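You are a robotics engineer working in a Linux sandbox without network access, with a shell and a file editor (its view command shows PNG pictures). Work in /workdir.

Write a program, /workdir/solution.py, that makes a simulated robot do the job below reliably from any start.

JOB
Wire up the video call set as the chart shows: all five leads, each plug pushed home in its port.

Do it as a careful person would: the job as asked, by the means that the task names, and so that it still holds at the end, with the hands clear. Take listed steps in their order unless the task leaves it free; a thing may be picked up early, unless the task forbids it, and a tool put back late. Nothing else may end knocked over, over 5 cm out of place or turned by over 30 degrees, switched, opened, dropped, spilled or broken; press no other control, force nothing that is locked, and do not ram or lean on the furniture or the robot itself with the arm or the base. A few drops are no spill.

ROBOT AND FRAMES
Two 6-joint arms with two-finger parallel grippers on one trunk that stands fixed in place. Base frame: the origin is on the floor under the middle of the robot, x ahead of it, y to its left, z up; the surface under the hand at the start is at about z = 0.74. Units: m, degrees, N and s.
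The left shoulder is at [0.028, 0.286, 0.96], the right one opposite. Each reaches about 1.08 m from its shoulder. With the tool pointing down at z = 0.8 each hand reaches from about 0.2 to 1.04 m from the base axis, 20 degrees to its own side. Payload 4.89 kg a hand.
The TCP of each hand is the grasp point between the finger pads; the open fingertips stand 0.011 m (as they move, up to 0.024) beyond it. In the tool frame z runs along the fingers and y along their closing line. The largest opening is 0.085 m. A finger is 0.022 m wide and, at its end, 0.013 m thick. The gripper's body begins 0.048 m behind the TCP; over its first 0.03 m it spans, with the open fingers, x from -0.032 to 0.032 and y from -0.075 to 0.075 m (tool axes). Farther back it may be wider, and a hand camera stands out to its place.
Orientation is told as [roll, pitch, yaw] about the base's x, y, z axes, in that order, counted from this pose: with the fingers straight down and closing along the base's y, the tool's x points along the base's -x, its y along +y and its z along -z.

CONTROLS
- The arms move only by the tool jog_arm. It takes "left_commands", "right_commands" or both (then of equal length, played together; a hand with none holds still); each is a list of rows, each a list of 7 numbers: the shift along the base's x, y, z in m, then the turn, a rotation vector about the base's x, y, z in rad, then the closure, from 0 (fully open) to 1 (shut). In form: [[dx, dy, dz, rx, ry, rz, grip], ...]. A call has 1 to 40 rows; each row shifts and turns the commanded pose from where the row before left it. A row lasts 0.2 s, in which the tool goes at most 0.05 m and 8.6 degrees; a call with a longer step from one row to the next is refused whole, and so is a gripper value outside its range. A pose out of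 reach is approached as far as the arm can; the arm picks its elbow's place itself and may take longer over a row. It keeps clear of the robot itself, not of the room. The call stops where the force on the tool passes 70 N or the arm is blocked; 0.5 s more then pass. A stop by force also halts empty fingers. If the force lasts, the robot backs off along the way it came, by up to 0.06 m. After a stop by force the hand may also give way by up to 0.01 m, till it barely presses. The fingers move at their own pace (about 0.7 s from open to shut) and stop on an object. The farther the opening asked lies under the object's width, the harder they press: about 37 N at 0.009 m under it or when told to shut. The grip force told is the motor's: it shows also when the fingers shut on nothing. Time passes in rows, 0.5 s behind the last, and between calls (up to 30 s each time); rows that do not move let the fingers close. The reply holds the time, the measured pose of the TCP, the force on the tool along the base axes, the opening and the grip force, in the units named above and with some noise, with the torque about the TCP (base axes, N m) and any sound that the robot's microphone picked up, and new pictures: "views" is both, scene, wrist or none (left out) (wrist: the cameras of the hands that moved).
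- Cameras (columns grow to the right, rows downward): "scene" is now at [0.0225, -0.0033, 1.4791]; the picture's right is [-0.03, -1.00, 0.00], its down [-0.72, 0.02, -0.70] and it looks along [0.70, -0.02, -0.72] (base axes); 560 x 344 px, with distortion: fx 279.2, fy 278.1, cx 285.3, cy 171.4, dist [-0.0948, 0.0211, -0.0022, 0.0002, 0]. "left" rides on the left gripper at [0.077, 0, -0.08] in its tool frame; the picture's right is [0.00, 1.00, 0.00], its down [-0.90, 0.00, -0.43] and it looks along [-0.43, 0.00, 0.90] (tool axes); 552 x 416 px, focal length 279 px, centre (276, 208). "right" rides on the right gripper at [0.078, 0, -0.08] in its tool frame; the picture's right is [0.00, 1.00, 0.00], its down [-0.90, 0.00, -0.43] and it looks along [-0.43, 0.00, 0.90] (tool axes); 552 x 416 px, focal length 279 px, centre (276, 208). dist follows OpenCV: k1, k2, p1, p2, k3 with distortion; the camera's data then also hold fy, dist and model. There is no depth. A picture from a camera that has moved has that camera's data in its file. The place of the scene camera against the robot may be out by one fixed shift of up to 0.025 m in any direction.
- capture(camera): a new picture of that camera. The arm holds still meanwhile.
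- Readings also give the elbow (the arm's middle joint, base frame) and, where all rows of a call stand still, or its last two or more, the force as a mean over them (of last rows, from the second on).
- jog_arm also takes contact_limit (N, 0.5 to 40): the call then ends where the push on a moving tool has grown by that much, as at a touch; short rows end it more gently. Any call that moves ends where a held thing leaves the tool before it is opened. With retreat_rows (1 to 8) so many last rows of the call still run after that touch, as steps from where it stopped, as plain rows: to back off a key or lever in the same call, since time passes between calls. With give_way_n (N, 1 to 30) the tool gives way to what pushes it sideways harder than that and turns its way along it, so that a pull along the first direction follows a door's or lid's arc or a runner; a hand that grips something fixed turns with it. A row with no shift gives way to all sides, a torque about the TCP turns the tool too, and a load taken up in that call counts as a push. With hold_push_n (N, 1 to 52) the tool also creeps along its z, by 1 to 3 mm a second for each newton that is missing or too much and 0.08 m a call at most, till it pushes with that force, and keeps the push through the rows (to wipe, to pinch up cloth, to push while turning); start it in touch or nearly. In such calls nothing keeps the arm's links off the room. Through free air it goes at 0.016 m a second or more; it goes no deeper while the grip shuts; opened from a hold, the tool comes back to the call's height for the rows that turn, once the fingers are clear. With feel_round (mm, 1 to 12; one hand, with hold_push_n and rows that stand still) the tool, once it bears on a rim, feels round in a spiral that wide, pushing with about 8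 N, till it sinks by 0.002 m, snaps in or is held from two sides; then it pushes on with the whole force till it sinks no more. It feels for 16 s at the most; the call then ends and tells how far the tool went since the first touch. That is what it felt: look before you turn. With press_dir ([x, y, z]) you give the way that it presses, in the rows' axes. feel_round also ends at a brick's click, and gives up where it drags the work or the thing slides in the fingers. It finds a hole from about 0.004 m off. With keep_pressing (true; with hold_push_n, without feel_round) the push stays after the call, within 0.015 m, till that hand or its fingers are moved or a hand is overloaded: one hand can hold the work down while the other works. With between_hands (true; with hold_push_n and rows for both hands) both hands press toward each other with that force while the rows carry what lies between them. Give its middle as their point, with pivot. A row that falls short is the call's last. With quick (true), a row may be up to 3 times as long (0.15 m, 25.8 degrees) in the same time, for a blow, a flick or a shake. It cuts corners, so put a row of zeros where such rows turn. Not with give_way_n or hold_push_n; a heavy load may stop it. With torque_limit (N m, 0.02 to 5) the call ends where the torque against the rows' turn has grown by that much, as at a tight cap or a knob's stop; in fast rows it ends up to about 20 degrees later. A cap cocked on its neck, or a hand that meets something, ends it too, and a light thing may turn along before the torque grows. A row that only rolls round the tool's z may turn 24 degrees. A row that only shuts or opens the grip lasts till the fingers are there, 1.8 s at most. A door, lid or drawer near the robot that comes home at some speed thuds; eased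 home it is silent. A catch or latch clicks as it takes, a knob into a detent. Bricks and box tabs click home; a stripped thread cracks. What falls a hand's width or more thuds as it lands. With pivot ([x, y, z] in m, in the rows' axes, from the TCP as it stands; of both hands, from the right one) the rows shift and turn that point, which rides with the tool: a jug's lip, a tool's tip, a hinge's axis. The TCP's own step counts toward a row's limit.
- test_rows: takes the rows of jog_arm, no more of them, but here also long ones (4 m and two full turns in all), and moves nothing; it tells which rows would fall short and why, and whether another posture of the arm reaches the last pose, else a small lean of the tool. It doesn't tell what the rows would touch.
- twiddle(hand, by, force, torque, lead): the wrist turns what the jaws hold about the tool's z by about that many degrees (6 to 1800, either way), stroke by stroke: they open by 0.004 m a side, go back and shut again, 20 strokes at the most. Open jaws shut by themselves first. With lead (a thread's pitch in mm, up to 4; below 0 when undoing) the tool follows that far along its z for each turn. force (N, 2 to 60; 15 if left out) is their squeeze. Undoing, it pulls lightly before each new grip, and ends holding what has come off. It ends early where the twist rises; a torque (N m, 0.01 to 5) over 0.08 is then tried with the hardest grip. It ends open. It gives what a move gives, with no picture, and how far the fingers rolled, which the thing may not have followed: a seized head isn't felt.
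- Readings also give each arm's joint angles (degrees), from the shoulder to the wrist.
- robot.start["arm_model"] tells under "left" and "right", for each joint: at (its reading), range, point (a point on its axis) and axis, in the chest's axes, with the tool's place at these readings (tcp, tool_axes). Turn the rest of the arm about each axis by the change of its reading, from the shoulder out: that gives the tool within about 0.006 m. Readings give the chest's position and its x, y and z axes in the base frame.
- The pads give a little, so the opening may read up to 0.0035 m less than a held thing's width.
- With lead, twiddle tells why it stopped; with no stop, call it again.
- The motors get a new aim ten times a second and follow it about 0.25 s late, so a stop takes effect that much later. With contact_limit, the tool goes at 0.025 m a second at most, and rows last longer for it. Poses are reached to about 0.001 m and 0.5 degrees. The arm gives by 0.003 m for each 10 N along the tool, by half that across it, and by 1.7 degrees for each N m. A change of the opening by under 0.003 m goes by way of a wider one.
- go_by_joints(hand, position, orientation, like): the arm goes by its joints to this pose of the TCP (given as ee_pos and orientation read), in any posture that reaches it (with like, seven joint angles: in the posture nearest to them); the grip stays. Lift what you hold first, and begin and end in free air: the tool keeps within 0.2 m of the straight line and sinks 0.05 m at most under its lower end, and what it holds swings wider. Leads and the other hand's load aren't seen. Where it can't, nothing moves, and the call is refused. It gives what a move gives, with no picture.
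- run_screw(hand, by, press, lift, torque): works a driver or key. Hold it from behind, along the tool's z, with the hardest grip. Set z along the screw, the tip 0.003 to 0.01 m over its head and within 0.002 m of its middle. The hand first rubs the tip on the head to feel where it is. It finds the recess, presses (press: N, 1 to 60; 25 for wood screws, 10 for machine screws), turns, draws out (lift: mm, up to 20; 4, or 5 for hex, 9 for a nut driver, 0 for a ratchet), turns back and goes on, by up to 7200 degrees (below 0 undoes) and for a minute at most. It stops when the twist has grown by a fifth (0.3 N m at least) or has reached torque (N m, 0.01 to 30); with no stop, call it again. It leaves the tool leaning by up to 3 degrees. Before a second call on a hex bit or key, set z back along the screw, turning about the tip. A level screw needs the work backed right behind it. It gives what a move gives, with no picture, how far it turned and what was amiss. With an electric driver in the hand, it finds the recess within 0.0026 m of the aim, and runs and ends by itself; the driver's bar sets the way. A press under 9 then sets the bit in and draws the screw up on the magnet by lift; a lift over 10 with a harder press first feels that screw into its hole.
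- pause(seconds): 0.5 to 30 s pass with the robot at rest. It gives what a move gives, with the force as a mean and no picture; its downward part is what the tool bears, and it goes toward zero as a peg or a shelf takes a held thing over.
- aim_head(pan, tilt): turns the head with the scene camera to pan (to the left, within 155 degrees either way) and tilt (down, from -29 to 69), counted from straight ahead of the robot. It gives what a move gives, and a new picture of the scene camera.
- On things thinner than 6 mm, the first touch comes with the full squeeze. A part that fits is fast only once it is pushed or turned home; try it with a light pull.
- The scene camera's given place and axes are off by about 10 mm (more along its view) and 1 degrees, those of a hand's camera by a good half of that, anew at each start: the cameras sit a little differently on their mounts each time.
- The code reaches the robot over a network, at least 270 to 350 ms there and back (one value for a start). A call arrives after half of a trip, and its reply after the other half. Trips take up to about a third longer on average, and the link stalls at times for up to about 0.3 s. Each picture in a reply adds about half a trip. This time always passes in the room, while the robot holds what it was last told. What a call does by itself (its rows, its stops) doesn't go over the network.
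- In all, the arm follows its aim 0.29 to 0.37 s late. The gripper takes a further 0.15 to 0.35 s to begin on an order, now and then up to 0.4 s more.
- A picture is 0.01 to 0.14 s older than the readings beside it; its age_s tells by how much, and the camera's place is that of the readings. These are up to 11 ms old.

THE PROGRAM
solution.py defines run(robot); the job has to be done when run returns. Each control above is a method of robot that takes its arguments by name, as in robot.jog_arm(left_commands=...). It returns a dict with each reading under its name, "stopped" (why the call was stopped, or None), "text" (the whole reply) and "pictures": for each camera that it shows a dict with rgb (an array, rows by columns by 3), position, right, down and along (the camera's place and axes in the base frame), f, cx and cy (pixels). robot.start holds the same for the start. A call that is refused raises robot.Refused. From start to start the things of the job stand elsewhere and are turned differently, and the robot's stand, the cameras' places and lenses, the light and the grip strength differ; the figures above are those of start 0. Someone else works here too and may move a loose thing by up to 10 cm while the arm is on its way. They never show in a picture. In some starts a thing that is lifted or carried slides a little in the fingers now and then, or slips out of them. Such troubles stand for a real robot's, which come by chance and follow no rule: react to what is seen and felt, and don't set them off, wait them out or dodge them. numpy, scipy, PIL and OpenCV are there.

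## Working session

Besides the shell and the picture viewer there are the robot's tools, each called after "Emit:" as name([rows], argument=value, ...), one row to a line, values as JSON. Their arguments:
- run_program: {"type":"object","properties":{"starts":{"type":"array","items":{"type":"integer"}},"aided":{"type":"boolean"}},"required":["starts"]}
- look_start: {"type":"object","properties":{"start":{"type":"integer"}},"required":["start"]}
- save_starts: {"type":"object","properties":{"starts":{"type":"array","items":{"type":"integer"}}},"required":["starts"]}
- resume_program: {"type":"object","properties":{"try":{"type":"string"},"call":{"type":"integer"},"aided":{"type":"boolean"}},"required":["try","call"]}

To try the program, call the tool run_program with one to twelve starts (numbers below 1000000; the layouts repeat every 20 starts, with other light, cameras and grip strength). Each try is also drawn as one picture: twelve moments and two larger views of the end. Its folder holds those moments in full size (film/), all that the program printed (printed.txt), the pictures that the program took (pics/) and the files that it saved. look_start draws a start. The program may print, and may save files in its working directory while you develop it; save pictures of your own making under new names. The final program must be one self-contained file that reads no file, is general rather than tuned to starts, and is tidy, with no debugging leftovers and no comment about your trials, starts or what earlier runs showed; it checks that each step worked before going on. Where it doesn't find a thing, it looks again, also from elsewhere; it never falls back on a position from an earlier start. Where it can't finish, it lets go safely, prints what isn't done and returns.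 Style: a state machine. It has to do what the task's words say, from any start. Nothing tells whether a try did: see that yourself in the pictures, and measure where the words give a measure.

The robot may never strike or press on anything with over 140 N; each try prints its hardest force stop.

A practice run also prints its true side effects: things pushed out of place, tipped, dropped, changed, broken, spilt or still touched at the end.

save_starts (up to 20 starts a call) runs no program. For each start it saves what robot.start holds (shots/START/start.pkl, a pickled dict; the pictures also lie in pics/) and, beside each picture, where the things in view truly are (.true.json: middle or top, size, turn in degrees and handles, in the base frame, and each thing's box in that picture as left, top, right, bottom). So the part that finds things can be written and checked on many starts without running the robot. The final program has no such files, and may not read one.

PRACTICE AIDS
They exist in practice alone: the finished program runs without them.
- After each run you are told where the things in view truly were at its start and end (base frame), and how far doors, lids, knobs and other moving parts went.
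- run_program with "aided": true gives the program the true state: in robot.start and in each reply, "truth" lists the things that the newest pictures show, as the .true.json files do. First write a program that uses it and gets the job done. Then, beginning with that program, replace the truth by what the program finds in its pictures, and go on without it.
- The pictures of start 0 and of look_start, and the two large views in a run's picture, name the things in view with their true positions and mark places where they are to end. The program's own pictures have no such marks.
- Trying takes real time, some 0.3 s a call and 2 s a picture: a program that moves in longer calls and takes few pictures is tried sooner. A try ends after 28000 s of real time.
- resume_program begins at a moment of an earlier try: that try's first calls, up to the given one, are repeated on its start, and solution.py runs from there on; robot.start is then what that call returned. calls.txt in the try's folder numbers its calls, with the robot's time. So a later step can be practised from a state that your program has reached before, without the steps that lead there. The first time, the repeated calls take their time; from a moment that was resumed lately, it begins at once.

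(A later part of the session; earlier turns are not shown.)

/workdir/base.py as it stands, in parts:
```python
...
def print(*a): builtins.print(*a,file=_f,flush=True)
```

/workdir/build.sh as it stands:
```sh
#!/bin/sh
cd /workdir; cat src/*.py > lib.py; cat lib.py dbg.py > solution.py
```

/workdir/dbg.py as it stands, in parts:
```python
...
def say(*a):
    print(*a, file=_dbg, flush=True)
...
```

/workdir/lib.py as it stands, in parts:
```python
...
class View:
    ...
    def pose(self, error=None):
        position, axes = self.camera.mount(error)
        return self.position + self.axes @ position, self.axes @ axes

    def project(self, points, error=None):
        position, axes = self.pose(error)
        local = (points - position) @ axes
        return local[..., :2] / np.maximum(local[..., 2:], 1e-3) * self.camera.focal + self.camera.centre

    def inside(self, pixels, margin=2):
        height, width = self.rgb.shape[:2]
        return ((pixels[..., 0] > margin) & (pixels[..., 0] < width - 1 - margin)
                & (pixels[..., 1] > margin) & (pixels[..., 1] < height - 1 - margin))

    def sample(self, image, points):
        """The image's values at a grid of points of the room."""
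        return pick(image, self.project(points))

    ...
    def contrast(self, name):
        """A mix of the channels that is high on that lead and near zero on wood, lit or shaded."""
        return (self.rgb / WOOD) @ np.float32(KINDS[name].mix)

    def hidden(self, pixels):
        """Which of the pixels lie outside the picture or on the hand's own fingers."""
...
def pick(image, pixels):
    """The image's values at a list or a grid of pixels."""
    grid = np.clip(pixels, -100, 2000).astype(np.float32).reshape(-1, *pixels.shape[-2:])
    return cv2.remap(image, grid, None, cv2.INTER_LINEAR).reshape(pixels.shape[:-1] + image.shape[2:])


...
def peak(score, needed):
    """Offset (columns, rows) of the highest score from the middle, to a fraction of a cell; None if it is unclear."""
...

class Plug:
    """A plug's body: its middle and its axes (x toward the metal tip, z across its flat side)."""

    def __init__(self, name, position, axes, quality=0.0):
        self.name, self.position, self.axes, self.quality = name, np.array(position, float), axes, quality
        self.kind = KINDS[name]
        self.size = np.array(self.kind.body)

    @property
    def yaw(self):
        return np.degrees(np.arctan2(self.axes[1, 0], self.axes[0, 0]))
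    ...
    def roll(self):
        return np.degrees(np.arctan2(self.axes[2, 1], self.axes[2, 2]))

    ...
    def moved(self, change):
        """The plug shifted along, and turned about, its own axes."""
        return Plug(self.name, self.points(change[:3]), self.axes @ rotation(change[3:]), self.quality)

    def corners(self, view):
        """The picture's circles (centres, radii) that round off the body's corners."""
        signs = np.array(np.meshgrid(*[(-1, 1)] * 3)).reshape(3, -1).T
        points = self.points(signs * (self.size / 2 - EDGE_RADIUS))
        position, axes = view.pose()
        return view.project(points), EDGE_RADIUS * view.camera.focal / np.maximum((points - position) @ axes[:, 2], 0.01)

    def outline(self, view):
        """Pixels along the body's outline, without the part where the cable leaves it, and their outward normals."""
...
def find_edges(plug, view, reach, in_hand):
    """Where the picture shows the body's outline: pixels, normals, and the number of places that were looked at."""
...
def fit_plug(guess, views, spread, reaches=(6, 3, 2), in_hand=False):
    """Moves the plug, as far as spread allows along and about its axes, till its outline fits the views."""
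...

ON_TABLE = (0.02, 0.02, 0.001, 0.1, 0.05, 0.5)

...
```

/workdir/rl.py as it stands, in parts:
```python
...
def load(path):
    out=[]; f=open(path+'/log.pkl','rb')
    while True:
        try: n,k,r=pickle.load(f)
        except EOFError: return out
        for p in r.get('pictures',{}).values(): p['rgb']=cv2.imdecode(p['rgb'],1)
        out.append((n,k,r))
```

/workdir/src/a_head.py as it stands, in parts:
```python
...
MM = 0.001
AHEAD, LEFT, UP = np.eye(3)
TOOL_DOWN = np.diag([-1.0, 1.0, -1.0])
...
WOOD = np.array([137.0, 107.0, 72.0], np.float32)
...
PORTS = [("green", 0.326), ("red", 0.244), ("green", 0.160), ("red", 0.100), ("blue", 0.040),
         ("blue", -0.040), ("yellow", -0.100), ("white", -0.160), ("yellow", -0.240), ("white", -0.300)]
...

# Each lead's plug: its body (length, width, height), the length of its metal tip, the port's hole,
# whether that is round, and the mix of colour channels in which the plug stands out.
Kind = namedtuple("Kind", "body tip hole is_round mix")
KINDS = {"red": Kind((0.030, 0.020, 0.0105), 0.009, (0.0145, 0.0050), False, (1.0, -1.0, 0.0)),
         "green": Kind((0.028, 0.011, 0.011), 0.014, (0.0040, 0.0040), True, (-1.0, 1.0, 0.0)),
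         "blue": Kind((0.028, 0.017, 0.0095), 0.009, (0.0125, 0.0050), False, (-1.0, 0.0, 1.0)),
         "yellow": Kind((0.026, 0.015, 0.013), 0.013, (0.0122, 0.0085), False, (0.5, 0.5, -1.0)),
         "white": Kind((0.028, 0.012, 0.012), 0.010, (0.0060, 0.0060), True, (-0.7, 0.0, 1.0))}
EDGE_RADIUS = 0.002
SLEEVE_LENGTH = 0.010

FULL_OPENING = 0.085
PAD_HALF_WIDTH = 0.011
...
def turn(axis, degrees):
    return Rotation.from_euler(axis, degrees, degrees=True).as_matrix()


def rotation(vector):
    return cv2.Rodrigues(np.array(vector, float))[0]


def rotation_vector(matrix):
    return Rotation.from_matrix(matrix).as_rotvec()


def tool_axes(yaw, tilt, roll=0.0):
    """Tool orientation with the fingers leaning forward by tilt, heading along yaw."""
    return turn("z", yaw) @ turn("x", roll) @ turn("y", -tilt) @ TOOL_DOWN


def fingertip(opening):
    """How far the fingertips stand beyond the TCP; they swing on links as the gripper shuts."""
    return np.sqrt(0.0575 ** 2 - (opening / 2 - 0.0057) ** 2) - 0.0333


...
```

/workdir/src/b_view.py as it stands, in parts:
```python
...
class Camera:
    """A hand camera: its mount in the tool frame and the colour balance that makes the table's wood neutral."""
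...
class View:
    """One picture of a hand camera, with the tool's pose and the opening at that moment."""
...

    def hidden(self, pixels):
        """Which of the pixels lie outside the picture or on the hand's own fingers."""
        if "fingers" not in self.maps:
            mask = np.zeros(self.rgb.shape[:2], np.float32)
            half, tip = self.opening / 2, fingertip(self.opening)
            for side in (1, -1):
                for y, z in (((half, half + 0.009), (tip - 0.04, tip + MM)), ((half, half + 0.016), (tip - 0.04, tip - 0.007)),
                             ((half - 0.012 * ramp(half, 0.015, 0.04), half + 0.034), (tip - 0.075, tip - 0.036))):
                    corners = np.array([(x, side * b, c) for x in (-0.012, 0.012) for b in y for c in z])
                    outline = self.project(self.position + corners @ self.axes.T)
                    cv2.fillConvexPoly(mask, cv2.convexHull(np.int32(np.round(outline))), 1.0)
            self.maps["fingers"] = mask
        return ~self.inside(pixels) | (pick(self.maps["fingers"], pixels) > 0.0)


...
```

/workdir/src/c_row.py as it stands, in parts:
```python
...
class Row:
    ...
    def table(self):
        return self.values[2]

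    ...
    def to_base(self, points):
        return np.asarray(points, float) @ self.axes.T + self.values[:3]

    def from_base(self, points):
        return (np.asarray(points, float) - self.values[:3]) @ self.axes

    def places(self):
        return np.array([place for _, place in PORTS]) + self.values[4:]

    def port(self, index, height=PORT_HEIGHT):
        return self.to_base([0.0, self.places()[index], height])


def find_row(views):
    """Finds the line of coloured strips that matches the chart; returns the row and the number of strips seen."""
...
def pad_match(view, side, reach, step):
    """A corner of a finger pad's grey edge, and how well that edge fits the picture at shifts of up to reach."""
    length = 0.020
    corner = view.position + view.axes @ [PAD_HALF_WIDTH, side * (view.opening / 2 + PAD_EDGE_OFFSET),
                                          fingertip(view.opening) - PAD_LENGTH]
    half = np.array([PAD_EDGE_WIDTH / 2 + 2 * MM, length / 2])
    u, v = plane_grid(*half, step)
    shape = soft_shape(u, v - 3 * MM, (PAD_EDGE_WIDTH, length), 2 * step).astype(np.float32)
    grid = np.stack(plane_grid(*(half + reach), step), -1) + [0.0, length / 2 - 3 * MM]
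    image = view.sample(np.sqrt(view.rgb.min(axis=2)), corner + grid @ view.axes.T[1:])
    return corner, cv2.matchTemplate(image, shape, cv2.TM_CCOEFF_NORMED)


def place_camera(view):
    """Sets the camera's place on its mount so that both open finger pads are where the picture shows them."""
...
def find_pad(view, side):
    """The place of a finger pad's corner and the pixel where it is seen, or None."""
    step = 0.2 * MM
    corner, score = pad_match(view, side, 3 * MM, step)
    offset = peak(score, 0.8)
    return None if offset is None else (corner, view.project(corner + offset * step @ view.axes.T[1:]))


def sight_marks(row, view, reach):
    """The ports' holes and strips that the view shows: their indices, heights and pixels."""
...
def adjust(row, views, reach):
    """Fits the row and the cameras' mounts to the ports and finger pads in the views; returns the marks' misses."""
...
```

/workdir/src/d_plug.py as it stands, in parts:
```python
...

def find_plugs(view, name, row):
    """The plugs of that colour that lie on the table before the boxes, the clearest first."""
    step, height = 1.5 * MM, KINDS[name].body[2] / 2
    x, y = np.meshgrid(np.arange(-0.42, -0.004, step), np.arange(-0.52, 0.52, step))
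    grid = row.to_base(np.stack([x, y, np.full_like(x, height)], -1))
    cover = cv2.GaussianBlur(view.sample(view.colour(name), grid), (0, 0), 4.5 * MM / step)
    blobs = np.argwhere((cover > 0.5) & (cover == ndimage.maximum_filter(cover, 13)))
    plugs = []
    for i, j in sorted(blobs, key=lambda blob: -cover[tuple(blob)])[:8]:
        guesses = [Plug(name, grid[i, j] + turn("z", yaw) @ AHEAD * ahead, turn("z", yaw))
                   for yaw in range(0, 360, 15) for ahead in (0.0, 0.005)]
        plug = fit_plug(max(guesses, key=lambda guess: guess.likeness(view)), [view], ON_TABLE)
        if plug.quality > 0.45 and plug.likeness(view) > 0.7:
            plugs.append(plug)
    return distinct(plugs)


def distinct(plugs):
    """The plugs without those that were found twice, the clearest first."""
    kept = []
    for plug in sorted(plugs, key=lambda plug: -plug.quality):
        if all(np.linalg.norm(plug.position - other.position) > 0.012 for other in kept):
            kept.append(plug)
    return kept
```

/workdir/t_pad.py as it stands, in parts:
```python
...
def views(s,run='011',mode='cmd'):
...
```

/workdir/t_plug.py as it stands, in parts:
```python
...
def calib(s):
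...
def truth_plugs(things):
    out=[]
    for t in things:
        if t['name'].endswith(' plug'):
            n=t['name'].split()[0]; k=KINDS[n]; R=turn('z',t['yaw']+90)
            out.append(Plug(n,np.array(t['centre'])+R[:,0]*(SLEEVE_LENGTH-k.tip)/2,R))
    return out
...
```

```bash
cd /workdir && cat > vis.py <<'E'
from lib import *
def tile(v,plugs,centre,r=45,z=4,img=None,in_hand=False,label=''):
    c=np.round(centre).astype(int)
    im=(255*np.clip(v.rgb/230,0,1)**0.75).astype(np.uint8)[...,::-1] if img is None else np.repeat(np.clip(img*255,0,255).astype(np.uint8)[...,None],3,2)
    im=cv2.copyMakeBorder(np.ascontiguousarray(im),200,200,200,200,0)[c[1]-r+200:c[1]+r+200,c[0]-r+200:c[0]+r+200]
    im=cv2.resize(im,None,fx=z,fy=z,interpolation=cv2.INTER_CUBIC)
    f=lambda p:tuple(np.round((p-c+r+0.5)*z-0.5).astype(int).tolist())
    for p,col in zip(plugs,[(255,255,0),(255,0,255),(0,255,255)]*5):
        for q in p.outline(v)[0]: cv2.circle(im,f(q),1,col,-1)
    if plugs:
        for q in find_edges(plugs[-1],v,2,in_hand)[0]: cv2.circle(im,f(q),1,(0,0,0),-1)
    im=np.ascontiguousarray(im[::-1,::-1]); cv2.putText(im,label,(3,14),0,0.45,(255,255,255),1)
    return im
def sheet(ims,cols,out='v/a.png'):
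    ims=list(ims)
    while len(ims)%cols: ims.append(ims[0]*0)
    cv2.imwrite(out,np.vstack([np.hstack(ims[i:i+cols]) for i in range(0,len(ims),cols)]))
E
cat > t_v.py <<'E'
from t_plug import *
from vis import *
import json
ims=[]
for s,c,k,n in [(1,'left',2,'green'),(1,'left',5,'green'),(1,'right',3,'yellow'),(1,'right',1,'white'),(4,'left',3,'red'),(10,'left',3,'green'),(15,'right',2,'blue'),(13,'left',3,'white')]:
    vs,row=calib(s); T=truth_plugs(json.load(open(f'shots/{s}/pics/000_scene.true.json'))['things']); v=vs[c][k]
    for q in T:
        if q.name==n and v.inside(v.project(q.position)):
            p=fit_plug(q,[v],ON_TABLE); ims.append(tile(v,[q,p],v.project(q.position),r=40,z=4,label=f'{s} {c} {k} q{p.quality:.2f} dy{p.yaw-q.yaw:.1f}'))
sheet(ims,5)
E
python3 t_v.py
```

```text
(no output)
```

View /workdir/v/a.png

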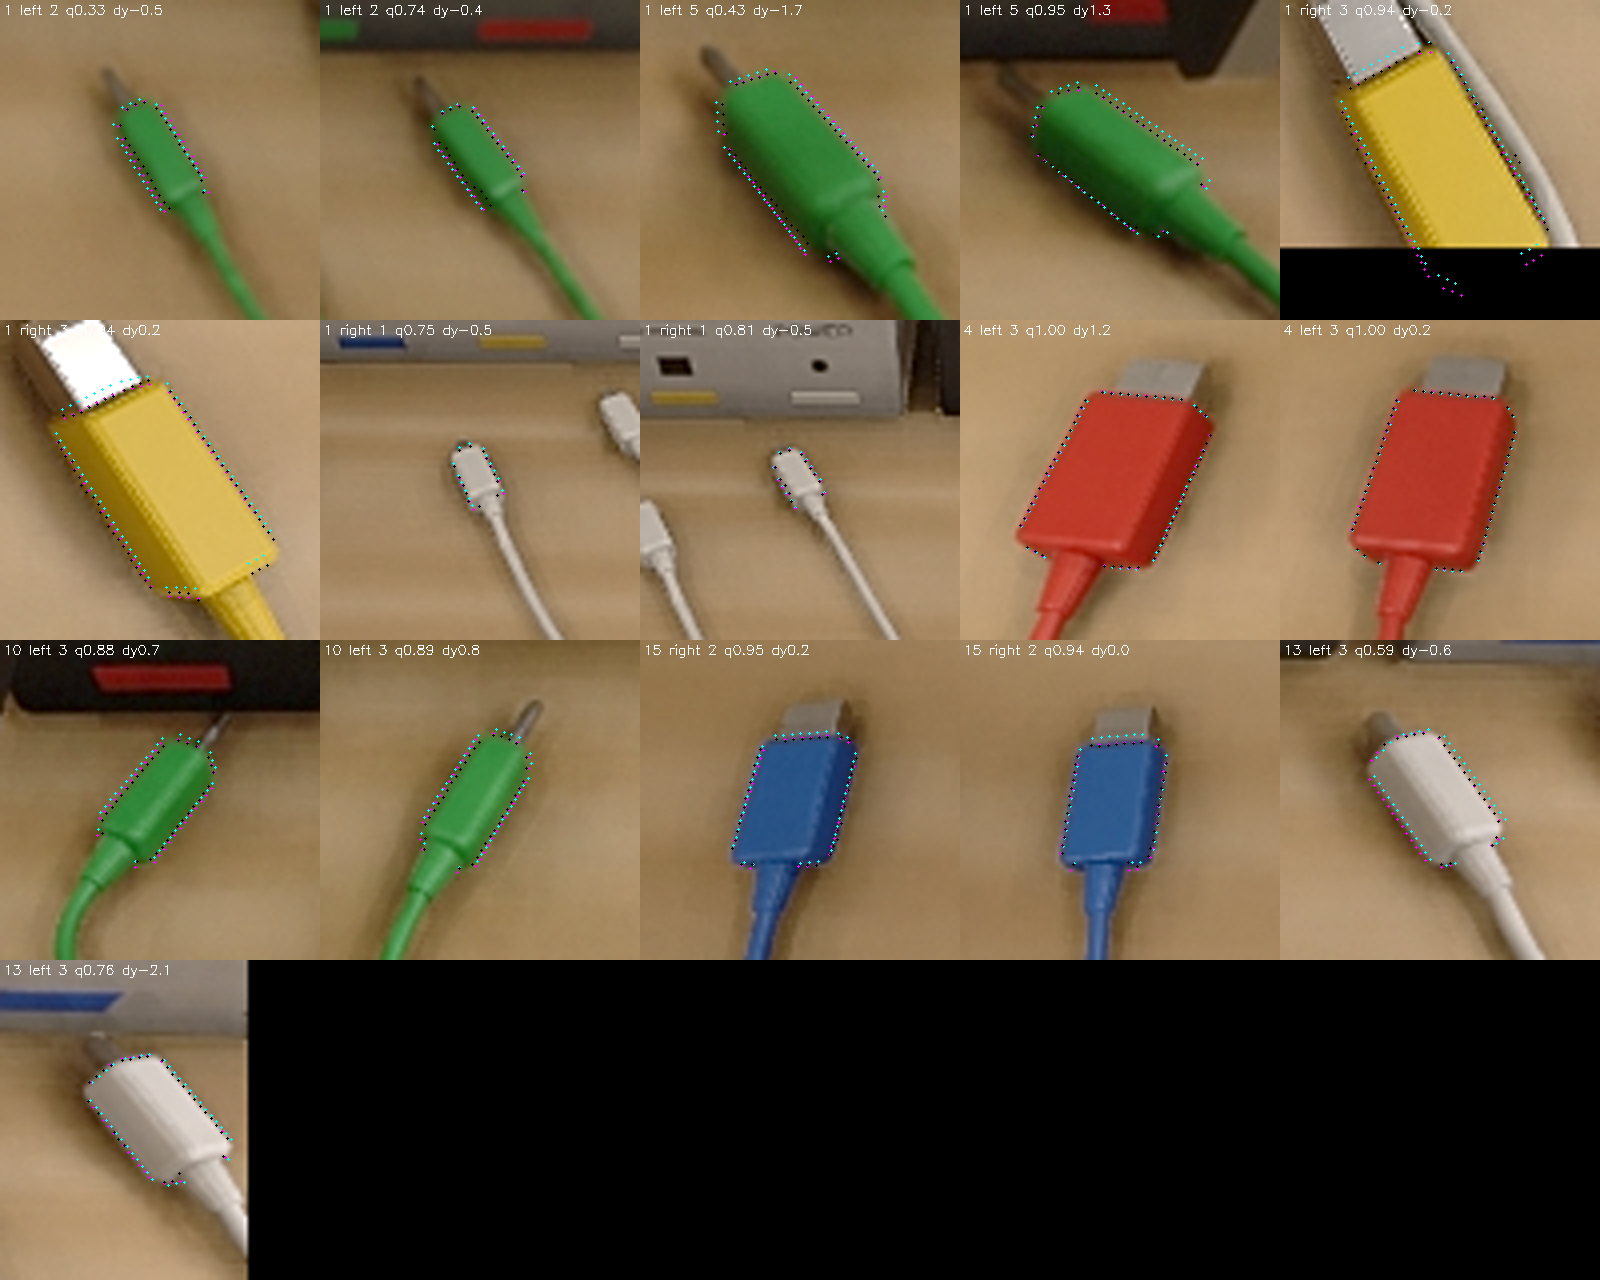

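```bash
cd /workdir && python3 - <<'E'
s=open('src/c_row.py').read()
s=s.replace('view.sample(np.sqrt(view.rgb.min(axis=2)), corner','view.sample(view.rgb.min(axis=2), corner').replace('peak(score, 0.8)\n    return None if offset is None else (corner','peak(score, 0.75)\n    return None if offset is None else (corner')
open('src/c_row.py','w').write(s)
s=open('src/a_head.py').read()
s=s.replace('"body tip hole is_round mix"','"body radius tip hole is_round mix"').replace('EDGE_RADIUS = 0.002\n','')
for b,r in (('0.0105),',0.002),('0.011, 0.011),',0.0035),('0.0095),',0.002),('0.015, 0.013),',0.002),('0.012, 0.012),',0.003)):
    s=s.replace(b,b+' %g,'%r)
s=s.replace("its body (length, width, height), the length of its metal tip, the port's hole,\n# whether","its body (length, width, height), the radius of its edges, the length of its metal tip,\n# the port's hole, whether")
open('src/a_head.py','w').write(s)
s=open('src/d_plug.py').read()
a=s.index('    def corners(self, view)'); b=s.index('ON_TABLE =')
s=s[:a]+'''    def circles(self, view, local):
        """The picture's circles (centres, radii) of balls that round off the body at these places of its core."""
        points = self.points(local * (self.size / 2 - self.kind.radius))
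        position, axes = view.pose()
        return view.project(points), self.kind.radius * view.camera.focal / np.maximum((points - position) @ axes[:, 2], 0.01)

    def outline(self, view):
        """The body's outline, but for where the cable leaves it: places of the core, pixels and outward normals."""
        centres = self.circles(view, CORNERS)[0]
        ring = cv2.convexHull(centres.astype(np.float32), returnPoints=False).ravel()
        local, normals = [], []
        for a, b in zip(ring, np.roll(ring, -1)):
            side = centres[b] - centres[a]
            count = int(np.clip(np.linalg.norm(side) / 2.0, 1, 25))
            local.extend(CORNERS[a] + np.outer((np.arange(count) + 0.5) / count, CORNERS[b] - CORNERS[a]))
            normals.extend([np.array([side[1], -side[0]]) / max(np.linalg.norm(side), 1e-6)] * count)
        local, normals = np.array(local), np.array(normals)
        centres, radii = self.circles(view, local)
        pixels = centres + normals * radii[:, None]
        sleeve = view.project(self.points(np.outer(-self.size[0] / 2 - np.linspace(0, 2 * SLEEVE_LENGTH, 12), AHEAD)))
        gap = np.linalg.norm((pixels + normals)[:, None] - sleeve, axis=2).min(axis=1)
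        free = gap > radii * 3.5 * MM / self.kind.radius + 1.0
        return local[free], pixels[free], normals[free]

    def likeness(self, view):
        """How well the lead's colour fills the body and the cable behind it, and nothing around them."""
        inner = np.array(np.meshgrid(np.linspace(-0.4, 0.4, 5), (-0.3, 0.0, 0.3), (-0.3, 0.3))).reshape(3, -1).T * self.size
        cable = np.outer(-self.size[0] / 2 - np.linspace(0.008, 0.024, 5), AHEAD)
        _, pixels, normals = self.outline(view)
        margin = 3 * MM * view.camera.focal / np.linalg.norm(self.position - view.pose()[0])
        colour = view.colour(self.name)
        around = pick(colour, pixels + normals * margin).mean() if len(pixels) else 1.0
        return view.sample(colour, self.points(inner)).mean() + 0.5 * view.sample(colour, self.points(cable)).mean() - around


def find_edges(plug, view, reach, in_hand):
    """Where the picture shows the body's outline, in the form of Plug.outline, and the number of places looked at."""
    local, pixels, normals = plug.outline(view)
    if len(pixels):
        seen = view.inside(pixels) if in_hand else ~view.hidden(pixels + 2 * normals)
        local, pixels, normals = local[seen], pixels[seen], normals[seen]
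    if not len(pixels):
        return local, pixels, normals, 0
    steps = np.arange(-reach - 2.5, reach + 2.51, 0.25)
    lines = pixels[:, None] + normals[:, None] * steps[:, None]
    fall = -ndimage.gaussian_filter1d(pick(view.contrast(plug.name), lines), 3.0, order=1, mode="nearest")[:, 8:-8]
    colour = pick(view.colour(plug.name), lines)
    crossing = colour[:, :-16] - colour[:, 16:] > 0.3
    rows, best = np.arange(len(pixels)), np.clip(np.argmax(fall * crossing, axis=1), 1, fall.shape[1] - 2)
    a, b, c = (fall[rows, best + k] for k in (-1, 0, 1))
    found = crossing[rows, best] & (b >= np.maximum(a, c)) & (b > 0.004)
    offset = steps[best + 8] + 0.125 * (a - c) / np.minimum(a - 2 * b + c, -1e-9)
    return local[found], (pixels + normals * offset[:, None])[found], normals[found], len(pixels)


def edge_misses(plug, view, local, pixels, normals):
    centres, radii = plug.circles(view, local)
    return ((centres - pixels) * normals).sum(axis=1) + radii


def fit_plug(guess, views, spread, reaches=(6, 3, 2), in_hand=False):
    """Moves the plug, as far as spread allows along and about its axes, till its outline fits the views."""
    change, spread, quality = np.zeros(6), np.array(spread, float), 0.0
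    for reach in reaches:
        edges = [(view, *find_edges(guess.moved(change), view, reach, in_hand)) for view in views]
        count = sum(len(edge[1]) for edge in edges)
        if count < 8:
            return Plug(guess.name, guess.position, guess.axes)

        def residuals(values):
            plug = guess.moved(values)
            return np.concatenate([edge_misses(plug, *edge[:4]) for edge in edges] + [values / spread])

        result = least_squares(residuals, change, x_scale=spread, loss="soft_l1", f_scale=0.2 * reach, max_nfev=15)
        change = result.x
        quality = np.sum(abs(result.fun[:count]) < 1.0) / max(sum(edge[4] for edge in edges), 16)
    plug = guess.moved(change)
    plug.quality = quality
    return plug


'''+s[b:]
s=s.replace('''plugs

class Plug''','''plugs

CORNERS = np.array(np.meshgrid(*[(-1.0, 1.0)] * 3)).reshape(3, -1).T


class Plug''')
open('src/d_plug.py','w').write(s)
E
cat src/*.py > lib.py; rm v/cal[0-9]*.pkl
sed -i 's/p.outline(v)\[0\]/p.outline(v)[1]/; s/in_hand)\[0\]/in_hand)[1]/' vis.py
cat > t_shape.py <<'E'
from t_plug import *
import json
ob={n:[] for n in KINDS}
for s in (1,2,4,10,13,15):
    vs,row=calib(s); T=truth_plugs(json.load(open(f'shots/{s}/pics/000_scene.true.json'))['things'])
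    for c in vs:
        for v in vs[c][2:]:
            for q in T:
                if not v.hidden(v.project(q.points([[.02,0,0],[-.025,0,0],[0,.01,0],[0,-.01,0]]))).any() and np.linalg.norm(q.position-v.pose()[0])<0.24:
                    q.position[2]=0.74+q.size[2]/2
                    p=fit_plug(q,[v],(.003,.003,.0003,.01,.01,.05),(3,3))
                    if p.quality>0.3: ob[q.name].append((p,v,find_edges(p,v,3,False)[:3]))
for n in ob:
    k=KINDS[n]
    def cost(x):
        tot=[]
        for p,v,e in ob[n]:
            p.size=np.array(k.body)+x[:3]*1e-3; p.kind=k._replace(radius=k.radius+x[3]*1e-3)
            r=edge_misses(p,v,*e)+x[4]
            J=np.stack([(edge_misses(p.moved(np.eye(6)[j]*1e-4),v,*e)+x[4]-r) for j in (0,1,5)],1)
            tot.append(r-J@np.linalg.lstsq(J,r,rcond=None)[0])
        return np.concatenate(tot)
    for fix in (0,1):
        r=least_squares(lambda x:np.r_[cost(x),x[:3]*100*fix],np.zeros(5),loss='soft_l1',f_scale=0.3,diff_step=None,max_nfev=12)
        print(n,len(ob[n]),np.array(k.body)*1e3+r.x[:3],k.radius*1e3+r.x[3],r.x[4],np.median(abs(r.fun)),np.median(abs(cost(np.zeros(5)))))
E
time python3 t_shape.py
```

```text
1 [814.64  31.47 739.62   0.02] 80 [0.38 0.39] 16 [0.45 0.42]
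2 [664.52  32.2  739.81   0.12] 77 [0.52 0.39] 16 [0.77 1.25]
4 [764.61 -18.3  740.81   0.06] 82 [0.3  0.46] 16 [0.22 0.33]
10 [ 814.43 -117.51  740.01    0.06] 69 [0.51 0.38] 16 [0.42 0.34]
13 [814.55 -67.33 740.22   0.18] 64 [0.6  0.32] 16 [0.32 0.41]
15 [814.42 -67.54 740.06  -0.12] 70 [0.29 0.42] 16 [0.42 0.33]
red 34 [30.14 20.14 10.59] 2.25713597045026 -0.043992727393788664 0.08562540887290364 0.16162514557637778
red 34 [30.02 20.02 10.51] 2.0279243079722953 -0.042095209784738324 0.09164119259171981 0.16162514557637778
green 64 [28.51 11.44 11.53] 4.074321006656801 1.1158261842370514 0.10185443146672002 0.2805434777691812
green 64 [28.05 11.04 11.05] 3.551449793723071 0.937077519921524 0.10447872058488383 0.2805434777691812
blue 14 [27.92 17.29  6.32] 0.26720113983407523 0.12078154258889728 0.22867850812824797 0.36007190516492726
blue 14 [27.98 17.    9.46] 1.9679408101935085 0.13858926532617477 0.17994128817298352 0.36007190516492726
yellow 26 [26.02 15.01 13.04] 2.0292881555539997 -0.19234668440715771 0.2061539294657631 0.3232111164736921
yellow 26 [26.01 15.   13.02] 2.0109011063953113 -0.1818279218344057 0.21117919290825202 0.3232111164736921
white 58 [27.9  11.92 11.98] 2.873596712206891 0.1283864222932382 0.09407984334653957 0.13937625706224052
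white 58 [27.97 11.97 12.  ] 2.959513083066169 0.12639687766982624 0.09678428195751874 0.13937625706224052
real	2m4.996s
user	1m44.390s
sys	0m20.049s
```

```bash
cd /workdir && python3 - <<'E'
s=open('t_shape.py').read()
s=s[:s.index('    for fix in (0,1)')]+'''    r0=cost(np.zeros(5)); J=np.stack([(cost(np.eye(5)[j]*0.1)-r0)/0.1 for j in range(5)],1)
    for use in ([3],[3,4],[0,1,3],[0,1,2,3]):
        r=least_squares(lambda x:r0+J[:,use]@x,np.zeros(len(use)),loss='soft_l1',f_scale=0.3)
        print(n,len(ob[n]),use,r.x,np.median(abs(r.fun)).round(3),np.median(abs(r0)).round(3))
'''
open('t_shape.py','w').write(s)
E
time python3 t_shape.py
```

```text
red 34 [3] [0.1] 0.104 0.162
red 34 [3, 4] [ 0.11 -0.02] 0.105 0.162
red 34 [0, 1, 3] [ 0.08  0.11 -0.02] 0.077 0.162
red 34 [0, 1, 2, 3] [ 0.09  0.11  0.05 -0.06] 0.074 0.162
green 64 [3] [0.1] 0.103 0.281
green 64 [3, 4] [0.1 0. ] 0.103 0.281
green 64 [0, 1, 3] [ 0.03  0.13 -0.03] 0.098 0.281
green 64 [0, 1, 2, 3] [ 0.04  0.13  0.06 -0.09] 0.099 0.281
blue 14 [3] [0.11] 0.299 0.36
blue 14 [3, 4] [ 0.12 -0.05] 0.305 0.36
blue 14 [0, 1, 3] [ 0.1   0.13 -0.05] 0.159 0.36
blue 14 [0, 1, 2, 3] [ 0.1   0.13 -0.   -0.05] 0.158 0.36
yellow 26 [3] [0.1] 0.236 0.323
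yellow 26 [3, 4] [ 0.09 -0.05] 0.241 0.323
yellow 26 [0, 1, 3] [ 0.08  0.09 -0.  ] 0.197 0.323
yellow 26 [0, 1, 2, 3] [ 0.09  0.09  0.06 -0.05] 0.196 0.323
white 58 [3] [0.1] 0.095 0.139
white 58 [3, 4] [0.1 0. ] 0.095 0.139
white 58 [0, 1, 3] [0.03 0.1  0.  ] 0.086 0.139
white 58 [0, 1, 2, 3] [ 0.03  0.09  0.06 -0.04] 0.088 0.139
real	0m30.376s
user	0m11.188s
sys	0m18.805s
```

```bash
cd /workdir && python3 - <<'E'
s=open('t_shape.py').read()
s=s.replace("(edge_misses(p.moved(np.eye(6)[j]*1e-4),v,*e)+x[4]-r)","(edge_misses(p.moved(np.eye(6)[j]*1e-4),v,*e)-edge_misses(p.moved(np.zeros(6)),v,*e))")
open('t_shape.py','w').write(s)
E
time python3 t_shape.py
```

```text
red 34 [3] [-0.09] 0.144 0.162
red 34 [3, 4] [-0.23 -0.14] 0.131 0.162
red 34 [0, 1, 3] [-0.23 -0.22 -0.3 ] 0.122 0.162
red 34 [0, 1, 2, 3] [-0.32 -0.3  -0.23 -0.51] 0.117 0.162
green 64 [3] [-0.26] 0.253 0.281
green 64 [3, 4] [-0.83 -0.5 ] 0.185 0.281
green 64 [0, 1, 3] [-0.57 -0.38 -0.61] 0.227 0.281
green 64 [0, 1, 2, 3] [-1.07 -0.64 -1.17 -1.66] 0.195 0.281
blue 14 [3] [-0.21] 0.315 0.36
blue 14 [3, 4] [-0.84 -0.71] 0.295 0.36
blue 14 [0, 1, 3] [-0.02  0.65  0.22] 0.248 0.36
blue 14 [0, 1, 2, 3] [-0.63 -0.17 -1.24 -1.14] 0.186 0.36
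yellow 26 [3] [0.25] 0.304 0.323
yellow 26 [3, 4] [-0.4  -0.54] 0.255 0.323
yellow 26 [0, 1, 3] [-0.44 -0.54 -0.33] 0.275 0.323
yellow 26 [0, 1, 2, 3] [-0.7  -0.67 -0.67 -0.88] 0.266 0.323
white 58 [3] [-0.16] 0.139 0.139
white 58 [3, 4] [-0.2  -0.04] 0.139 0.139
white 58 [0, 1, 3] [-0.07  0.07 -0.1 ] 0.139 0.139
white 58 [0, 1, 2, 3] [-0.47 -0.07 -1.08 -0.9 ] 0.128 0.139
real	0m30.625s
user	0m11.820s
sys	0m18.561s
```

```bash
cd /workdir && python3 - <<'E'
s=open('src/a_head.py').read()
for b,r0,r in (('0.0105),',0.002,0.0017),('0.011, 0.011),',0.0035,0.0029),('0.0095),',0.002,0.0016),('0.015, 0.013),',0.002,0.0018),('0.012, 0.012),',0.003,0.0026)):
    s=s.replace(b+' %g,'%r0,b+' %g,'%r)
open('src/a_head.py','w').write(s)
s=open('src/d_plug.py').read()
s=s.replace("offset = steps[best + 8] + 0.125","offset = steps[best + 8] + 0.3 + 0.125")
a=s.index('def find_plugs'); b=s.index('def distinct')
s=s[:a]+'''def find_plugs(view, name, row, seated=()):
    """The plugs of that colour that lie on the table before the boxes, the clearest first."""
    step, height = 1.5 * MM, KINDS[name].body[2] / 2
    x, y = np.meshgrid(np.arange(-0.42, 0.0, step), np.arange(-0.50, 0.46, step))
    grid = row.to_base(np.stack([x, y, np.full_like(x, height)], -1))
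    colour = view.sample(view.colour(name), grid)
    cover, wide = (cv2.GaussianBlur(colour, (0, 0), width / step) for width in (4.5 * MM, 16 * MM))
    blobs = np.argwhere((cover > 0.45) & (wide < 0.55) & (cover == ndimage.maximum_filter(cover, 11)))
    plugs = []
    for i, j in sorted(blobs, key=lambda blob: wide[tuple(blob)] - cover[tuple(blob)])[:8]:
        pixel = view.project(grid[i, j])
        if any(plug.covers(view, pixel) for plug in seated) or view.wood_around(grid[i, j]) < 0.25:
            continue
        guesses = [Plug(name, grid[i, j] + turn("z", yaw) @ AHEAD * ahead, turn("z", yaw))
                   for yaw in range(0, 360, 15) for ahead in (0.0, 0.005)]
        plug = fit_plug(max(guesses, key=lambda guess: guess.likeness(view)), [view], ON_TABLE)
        if plug.quality > 0.5 and plug.likeness(view) > 0.8:
            plugs.append(plug)
    return distinct(plugs)


'''+s[b:]
s=s.replace('''    def likeness(self''','''    def covers(self, view, pixels, margin=1.0):
        """Which of the pixels show the body."""
        centres, radii = self.circles(view, CORNERS)
        hull = cv2.convexHull(centres.astype(np.float32))
        depths = [cv2.pointPolygonTest(hull, pixel.tolist(), True) for pixel in np.reshape(pixels, (-1, 2))]
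        return np.reshape(depths, np.shape(pixels)[:-1]) > -radii.mean() - margin

    def likeness(self''')
open('src/d_plug.py','w').write(s)
s=open('src/b_view.py').read()
s=s.replace('''    def hidden(self''','''    def wood_around(self, point):
        """The share of bare wood on a ring round a point of the table."""
        angles = np.linspace(0, 2 * np.pi, 24, endpoint=False)
        pixels = self.project(point + 0.024 * np.c_[np.cos(angles), np.sin(angles), 0 * angles])
        r, g, b = (pick(self.rgb, pixels) / WOOD).T
        wood = (g > 0.3) & (abs(r - g) < 0.2 * g) & (abs(b - g) < 0.3 * g)
        return wood.sum() / max(np.sum(~self.hidden(pixels)), 8)

    def hidden(self''')
open('src/b_view.py','w').write(s)
s=open('src/c_row.py').read()
s+='''

def register(row, view):
    """Corrects the tool pose of a view by the ports that it shows; returns how many marks it found."""
    seen = sight_marks(row, view, 3 * MM)
    if not seen:
        return 0
    points = row.to_base(np.c_[0.0 * seen[0], row.places()[seen[0]], seen[1]])
    position, axes = view.position, view.axes
    spread = np.array([0.7 * MM] * 3 + [0.002] * 3)

    def residuals(change):
        view.position, view.axes = position + change[:3], rotation(change[3:]) @ axes
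        return np.r_[(view.project(points) - seen[2]).ravel() / 0.4, change / spread]

    residuals(least_squares(residuals, np.zeros(6), x_scale=spread, loss="soft_l1", f_scale=1.5).x)
    return len(points)
'''
open('src/c_row.py','w').write(s)
E
cat > src/e_hand.py <<'E'


# ---------------------------------------------------------------- the hands

class Hand:
    """One arm: its readings, the pose that it was last told to hold, and its camera."""

    def __init__(self, robot, name, side):
        self.robot, self.name, self.side = robot, name, side
        self.read(robot.start)
        self.aim, self.aim_axes = self.position, self.axes
        self.grip = 0.0
        self.camera = Camera(robot.capture(camera=name)["pictures"][name], self.position, self.axes)

    def read(self, reply):
        self.position = np.array(reply[self.name + "_ee_pos"], float)
        self.axes = turn("xyz", reply[self.name + "_orientation"]) @ TOOL_DOWN
        self.force = np.array(reply.get(self.name + "_mean force", reply[self.name + "_contact_force"]), float)
        self.width = float(reply[self.name + "_gripper_width"])
        self.stopped, self.text = reply["stopped"], reply["text"]

    def jog(self, rows, **options):
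        """Plays the rows, and keeps the aim in step with the arm."""
        rows = [[float(value) for value in row] for row in rows]
        self.read(self.robot.jog_arm(**{self.name + "_commands": rows}, **options))
        for row in rows:
            self.aim, self.aim_axes = self.aim + row[:3], rotation(row[3:6]) @ self.aim_axes
        miss, twist = self.position - self.aim, rotation_vector(self.axes @ self.aim_axes.T)
        share = 0.0
        if self.stopped or "hold_push_n" in options:
            share = 1.0
        elif np.linalg.norm(self.force) < 2.5:
            share = 1.0 if np.linalg.norm(miss) > 3 * MM or np.linalg.norm(twist) > 0.015 else 0.25
        self.aim, self.aim_axes = self.aim + share * miss, rotation(share * twist) @ self.aim_axes

    def move(self, position=None, axes=None, opening=None, step=0.035, rest=1, **options):
        """Goes straight to a pose; returns whether the call ran to its end."""
        if opening is not None:
            self.grip = 1.0 - opening / FULL_OPENING
        shift = np.zeros(3) if position is None else position - self.aim
        twist = np.zeros(3) if axes is None else rotation_vector(axes @ self.aim_axes.T)
        count = int(np.ceil(max(np.linalg.norm(shift) / step, np.linalg.norm(twist) / 0.12, 1)))
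        rows = [[*shift / count, *twist / count, self.grip]] * count + [[0.0] * 6 + [self.grip]] * rest
        for first in range(0, len(rows), 40):
            self.jog(rows[first:first + 40], **options)
            if self.stopped:
                return False
        return True

    def look(self):
        rgb = self.robot.capture(camera=self.name)["pictures"][self.name]["rgb"]
        opening = FULL_OPENING if self.grip == 0.0 else self.width
        return View(self.camera, rgb, (self.aim + self.position) / 2, self.axes, opening)
E
cat > src/f_job.py <<'E'


# ---------------------------------------------------------------- the job

TILT = 15.0


class Job:
    def __init__(self, robot):
        self.hands = [Hand(robot, "left", 1), Hand(robot, "right", -1)]
        self.done = {}

    def survey(self):
        views = []
        for hand in self.hands:
            hand.move(np.array([0.55, 0.2 * hand.side, 1.0]), tool_axes(0, 22), FULL_OPENING)
            views.append(hand.look())
            say("pads", place_camera(views[-1]))
        self.row, count = find_row(views)
        adjust(self.row, views, 0.015)
        row = self.row
        for hand in self.hands:
            for yaw, tilt, place in ((0, 0, (-0.11, 0.17, 0.17)), (25, 30, (-0.10, 0.14, 0.09)), (0, 15, (-0.07, 0.17, 0.06))):
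                hand.move(row.to_base(np.multiply(place, (1, hand.side, 1))), tool_axes(row.yaw + yaw * hand.side, tilt))
                views.append(hand.look())
            self.park(hand)
        for reach in (0.004, 0.002):
            a, b = adjust(row, views, reach)
        say("row", count, row.values[:4] * [1e3, 1e3, 1e3, 1], len(a), a.std(0), len(b), b.std(0))

    def park(self, hand):
        hand.move(hand.aim + UP * max(0, self.row.table + 0.16 - hand.aim[2]))
        hand.move(self.row.to_base([-0.2, 0.36 * hand.side, 0.27]), tool_axes(self.row.yaw, 0), FULL_OPENING)

    def seat(self, index):
        name = PORTS[index][0]
        return Plug(name, self.row.port(index) - self.row.axes @ AHEAD * KINDS[name].body[0] / 2, self.row.axes)

    def wire(self, hand, name):
        row = self.row
        ports = [i for i, (colour, _) in enumerate(PORTS) if colour == name and i not in self.done]
        middle = np.mean([place for colour, place in PORTS if colour == name])
        seated = [self.seat(i) for i in self.done]
        for back, aside in ((-0.12, 0), (-0.2, 0), (-0.12, -0.1), (-0.12, 0.1)):
            hand.move(row.to_base([back, middle * 0.9 + aside, 0.20]), tool_axes(row.yaw, 0), FULL_OPENING)
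            view = hand.look()
            plugs = find_plugs(view, name, row, seated)[:len(ports)]
            if len(plugs) == len(ports):
                break
        show("found", plugs, name)
        if not plugs:
            return
        plugs.sort(key=lambda plug: -row.from_base(plug.position)[1])
        k = int(np.argmax([row.from_base(plug.position)[0] for plug in plugs]))
        plug, index = plugs[k], ports[k]
        width = plug.size[1]
        axes = tool_axes(plug.yaw, TILT)

        def tcp(plug, axes):
            tip = plug.points([-0.002, 0, 0])
            tip[2] = row.table + 0.0010 + PAD_HALF_WIDTH * np.sin(np.radians(TILT))
            return tip - axes[:, 2] * fingertip(width)

        hand.move(tcp(plug, axes) + UP * 0.09, axes, 0.05)
        hand.move(tcp(plug, axes) + UP * 0.04, axes)
        close = hand.look()
        n = register(row, close)
        plug = fit_plug(plug, [close], ON_TABLE)
        show("close %d" % n, [plug, fit_plug(plug, [view, close], (0.02, 0.02, 0.01, 0.5, 0.3, 0.5))], name)
        axes = tool_axes(plug.yaw, TILT)
        hand.move(tcp(plug, axes) + UP * 0.018, axes, width + 0.010, rest=2)
        hand.move(tcp(plug, axes), step=0.005, contact_limit=5)
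        state(hand, "down")
        hand.move(opening=0.0, rest=3)
        state(hand, "shut")
        flat = turn("z", plug.yaw)
        place = plug.position.copy()
        place[2] = row.table + plug.size[2] / 2
        inner = (place - hand.aim) @ hand.aim_axes * [1, 0, 1]
        inner_axes = hand.aim_axes.T @ flat

        def held(view, label):
            guess = Plug(name, view.position + view.axes @ inner, view.axes @ inner_axes)
            fit = fit_plug(guess, [view], (0.003, 0.0005, 0.003, 0.01, 0.15, 0.02), in_hand=True)
            say("   held", label, (fit.position - guess.position) @ guess.axes * 1e3, np.degrees(rotation_vector(guess.axes.T @ fit.axes)), round(fit.quality, 2))
            show(label, [guess], name)

        held(hand.look(), "shut")
        hand.move(hand.aim + UP * 0.05, step=0.015)
        state(hand, "lift")
        held(hand.look(), "lift")
        if abs(hand.width - width) > 0.003:
            hand.move(opening=0.05, rest=3)
            return
        seat = self.seat(index)
        axes = seat.axes @ inner_axes.T
        home = seat.position - axes @ inner
        ahead = row.axes @ AHEAD
        hand.move(home - ahead * (plug.kind.tip + 0.02) + UP * 0.025, axes, step=0.02)
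        state(hand, "carry")
        hand.move(home - ahead * (plug.kind.tip + 0.02), axes, step=0.01)
        if hand.width < width - 0.003:
            hand.move(opening=0.05, rest=3)
            return
        near = hand.look()
        n = register(row, near)
        say("   reg", n, (near.position - hand.aim) * 1e3, (hand.position - hand.aim) * 1e3)
        held(near, "near")
        hand.move(home - ahead * (plug.kind.tip + 0.004), axes, step=0.01)
        near = hand.look()
        n = register(row, near)
        say("   reg", n, (near.position - hand.aim) * 1e3, (hand.position - hand.aim) * 1e3)
        hand.move(home + ahead * 0.008, step=0.002, rest=0, contact_limit=18)
        state(hand, "push %.1f" % ((hand.position - home) @ ahead * 1e3))
        if "snap" not in hand.text and (hand.position - home) @ ahead < -0.003:
            hand.move(hand.aim - ahead * 0.002)
            hand.move(rest=2, feel_round=5, hold_push_n=18, press_dir=ahead.tolist())
            state(hand, "feel %s" % ((hand.position - home) * 1e3))
        held(hand.look(), "home")
        self.done[index] = True
        hand.move(opening=width + 0.014, rest=3)
        hand.move(hand.aim - hand.aim_axes[:, 2] * 0.05, step=0.015)
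        hand.move(hand.aim + UP * 0.08 - ahead * 0.05)


def run(robot):
    job = Job(robot)
    job.survey()
    left, right = job.hands
    for hand, names in ((left, ("green", "red", "blue")), (right, ("white", "yellow"))):
        for name in names:
            for _ in range(3):
                if any(colour == name and i not in job.done for i, (colour, _) in enumerate(PORTS)):
                    say("==", name)
                    job.wire(hand, name)
        job.park(hand)
E
cat >> dbg.py <<'E'
def _true(name):
    return [t for t in (SPY.truth or []) if t["name"] == name + " plug"]
def show(label, plugs, name):
    T = _true(name); out = []
    for p in plugs:
        txt = "%s y%.0f p%.0f r%.0f q%.2f" % (np.round(p.position * 1e3, 1), p.yaw, p.pitch, p.roll, p.quality)
        if T:
            c = p.points([(p.kind.tip - SLEEVE_LENGTH) / 2, 0, 0]); t = min(T, key=lambda t: np.linalg.norm(c - t["centre"]))
            txt += " (true %s y%.0f t%s h%.0f)" % (np.round((t["centre"] - c) @ turn("z", p.yaw) * 1e3, 1), (t["yaw"] + 90 - p.yaw + 180) % 360 - 180, t["tilt"], (t["foot_top_z"][1] - t["foot_top_z"][0]) * 1e3)
        out.append(txt)
    say("  #%d" % SPY.n, label, *out, "" if plugs else T)
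def state(hand, label):
    extra = [l for l in hand.text.split("\n") if not l.startswith(("left", "right", "chest", "t:", "head"))]
    say("  #%d" % SPY.n, label, "F", np.round(hand.force, 1), "w%.1f" % (hand.width * 1e3), "g%.0f" % SPY.last.get(hand.name + "_finger_force", 0), *[e[:110] for e in extra])
E
./build.sh; rm v/cal[0-9]*.pkl; python3 t_plug.py 2>&1 | tail -40
```

```text
false 4 left 1 green [189. 127.] 0.94 0.85
false 4 left 3 green [155. 125.] 0.64 0.84
bad 4 left 5 green [-4.24  4.1   5.6  -1.36 -1.85  0.87  0.98  1.31  5.  ]
false 4 right 1 red [15. 34.] 0.79 1.08
false 4 right 1 blue [ 39. 117.] 0.87 1.27
false 4 right 1 blue [ 92. 167.] 0.83 1.44
false 4 right 1 blue [ 87. 156.] 0.78 1.34
false 4 right 1 blue [ 76. 135.] 0.78 1.36
false 4 right 1 blue [ 69. 124.] 0.63 1.35
bad 4 right 3 green [-2.12 -3.44  4.97  0.44 -0.29 -0.41  1.    1.5   3.  ]
10 [ 814.43 -117.51  740.01    0.06] 69 [0.51 0.38] 16 [0.42 0.34]
false 10 right 1 green [488. 167.] 0.94 0.84
bad 10 right 1 blue [ 0.51  0.41 -0.32  6.09 -0.96 -0.06  0.89  1.18  1.  ]
false 10 right 1 blue [ 16. 159.] 0.81 1.3
false 10 right 1 blue [ 43. 194.] 0.73 1.3
13 [814.55 -67.33 740.22   0.18] 64 [0.6  0.32] 16 [0.32 0.41]
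miss 13 left 1 green [199. 190.] 1.29 0.5
miss 13 left 1 white [126. 206.] 1.1 0.44
miss 13 left 1 white [ 94. 211.] 1.12 0.62
bad 13 left 2 white [  4.03  -1.97   0.16  -3.27  -4.9  -48.74   0.68   1.07   2.  ]
bad 13 left 2 white [ 3.13  0.88  0.41  1.23  0.23 -0.13  0.85  1.35  2.  ]
miss 13 left 3 white [ 82. 239.] 1.08 0.25
bad 13 left 10 white [  0.95  -2.54   0.15  -4.34  -4.06 -54.49   0.86   1.01  10.  ]
false 13 right 1 blue [ 32. 160.] 0.77 1.15
false 13 right 1 blue [ 47. 173.] 0.69 1.26
false 13 right 1 blue [ 62. 194.] 0.65 1.23
bad 13 right 3 white [-3.87 -2.52  4.51 -0.18 -0.38 -2.85  0.94  1.4   3.  ]
bad 13 right 5 white [-7.48 -4.69  4.98  0.56 -1.28  0.08  0.79  1.15  5.  ]
bad 13 right 10 white [-0.03  3.59  0.16  0.02 -0.4  35.65  0.9   1.07 10.  ]
15 [814.42 -67.54 740.06  -0.12] 70 [0.29 0.42] 16 [0.42 0.33]
miss 15 left 1 white [ 34. 181.] 1.04 0.33
miss 15 left 5 red [467. 242.] 1.48 1.0
false 15 right 1 blue [ 25. 152.] 0.79 1.23
false 15 right 1 blue [ 54. 161.] 0.56 1.25
0.19295727252960204
red 48 [-0.31  0.09  0.54  0.16 -0.1   0.32  1.    1.49] [0.59 0.7  0.46 0.47 0.38 1.43 0.01 0.02]
green 62 [-0.41  0.04  0.53  0.3  -0.04 -0.05  1.    1.48] [0.71 0.61 0.57 0.47 0.16 2.4  0.05 0.1 ]
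blue 84 [-0.39 -0.29 -0.32  0.78 -0.27 -0.02  0.96  1.43] [0.76 0.89 0.45 1.22 0.85 3.92 0.12 0.14]
yellow 44 [-0.44 -0.23  0.54  0.24 -0.14 -0.16  0.95  1.34] [0.91 0.71 0.41 1.   0.4  3.89 0.09 0.09]
white 57 [-0.15 -0.47  0.07 -0.15  0.01 -1.04  1.    1.48] [0.88 0.8  0.52 0.65 0.3  2.51 0.08 0.08]
```

Emit:
run_program(starts=[0], aided=true)

```text
start 0: the program ran to its end; ended at 420 s after 232 calls; force stops 0; side effects: none; picture: runs/012_start0/film.png
truly, at the start (base frame, m): green lead middle [0.584, 0.083, 0.742]; green plug middle [0.715, 0.106, 0.745], turned -93.0 degrees; green plug middle [0.713, 0.032, 0.745], turned -103.0 degrees; red lead middle [0.645, 0.259, 0.742]; red plug middle [0.774, 0.23, 0.745], turned -116.0 degrees; red plug middle [0.748, 0.176, 0.745], turned -116.0 degrees; blue lead middle [0.659, 0.049, 0.743]; blue plug middle [0.787, 0.072, 0.745], turned -89.0 degrees; blue plug middle [0.79, 0.012, 0.745], turned -95.0 degrees; yellow lead middle [0.574, -0.235, 0.743]; yellow plug middle [0.703, -0.19, 0.746], turned -84.0 degrees; yellow plug middle [0.705, -0.25, 0.746], turned -78.0 degrees; white lead middle [0.679, -0.209, 0.742]; white plug middle [0.802, -0.165, 0.746], turned -84.0 degrees; white plug middle [0.812, -0.224, 0.746], turned -83.0 degrees; orange drive middle [0.61, -0.54, 0.748], turned -87.0 degrees
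truly, at the end (base frame, m): green lead middle [0.726, 0.168, 0.752]; green plug middle [0.852, 0.092, 0.769], turned -90.0 degrees; red lead middle [0.724, 0.105, 0.755]; red plug middle [0.849, 0.176, 0.77], turned -90.0 degrees; red plug middle [0.849, 0.032, 0.77], turned -90.0 degrees; blue lead middle [0.679, 0.083, 0.743]; blue plug middle [0.811, 0.069, 0.745], turned -111.0 degrees; blue plug middle [0.791, 0.013, 0.745], turned -106.0 degrees; yellow lead middle [0.725, -0.234, 0.752]; yellow plug middle [0.853, -0.167, 0.77], turned -91.0 degrees; yellow plug middle [0.854, -0.308, 0.77], turned -90.0 degrees; white lead middle [0.762, -0.244, 0.76]; white plug middle [0.851, -0.228, 0.769], turned -90.0 degrees; white plug middle [0.851, -0.367, 0.77], turned -91.0 degrees; power supply middle [0.67, 0.4, 0.781], turned 0.0 degrees; orange drive middle [0.61, -0.54, 0.748], turned -87.0 degrees
```

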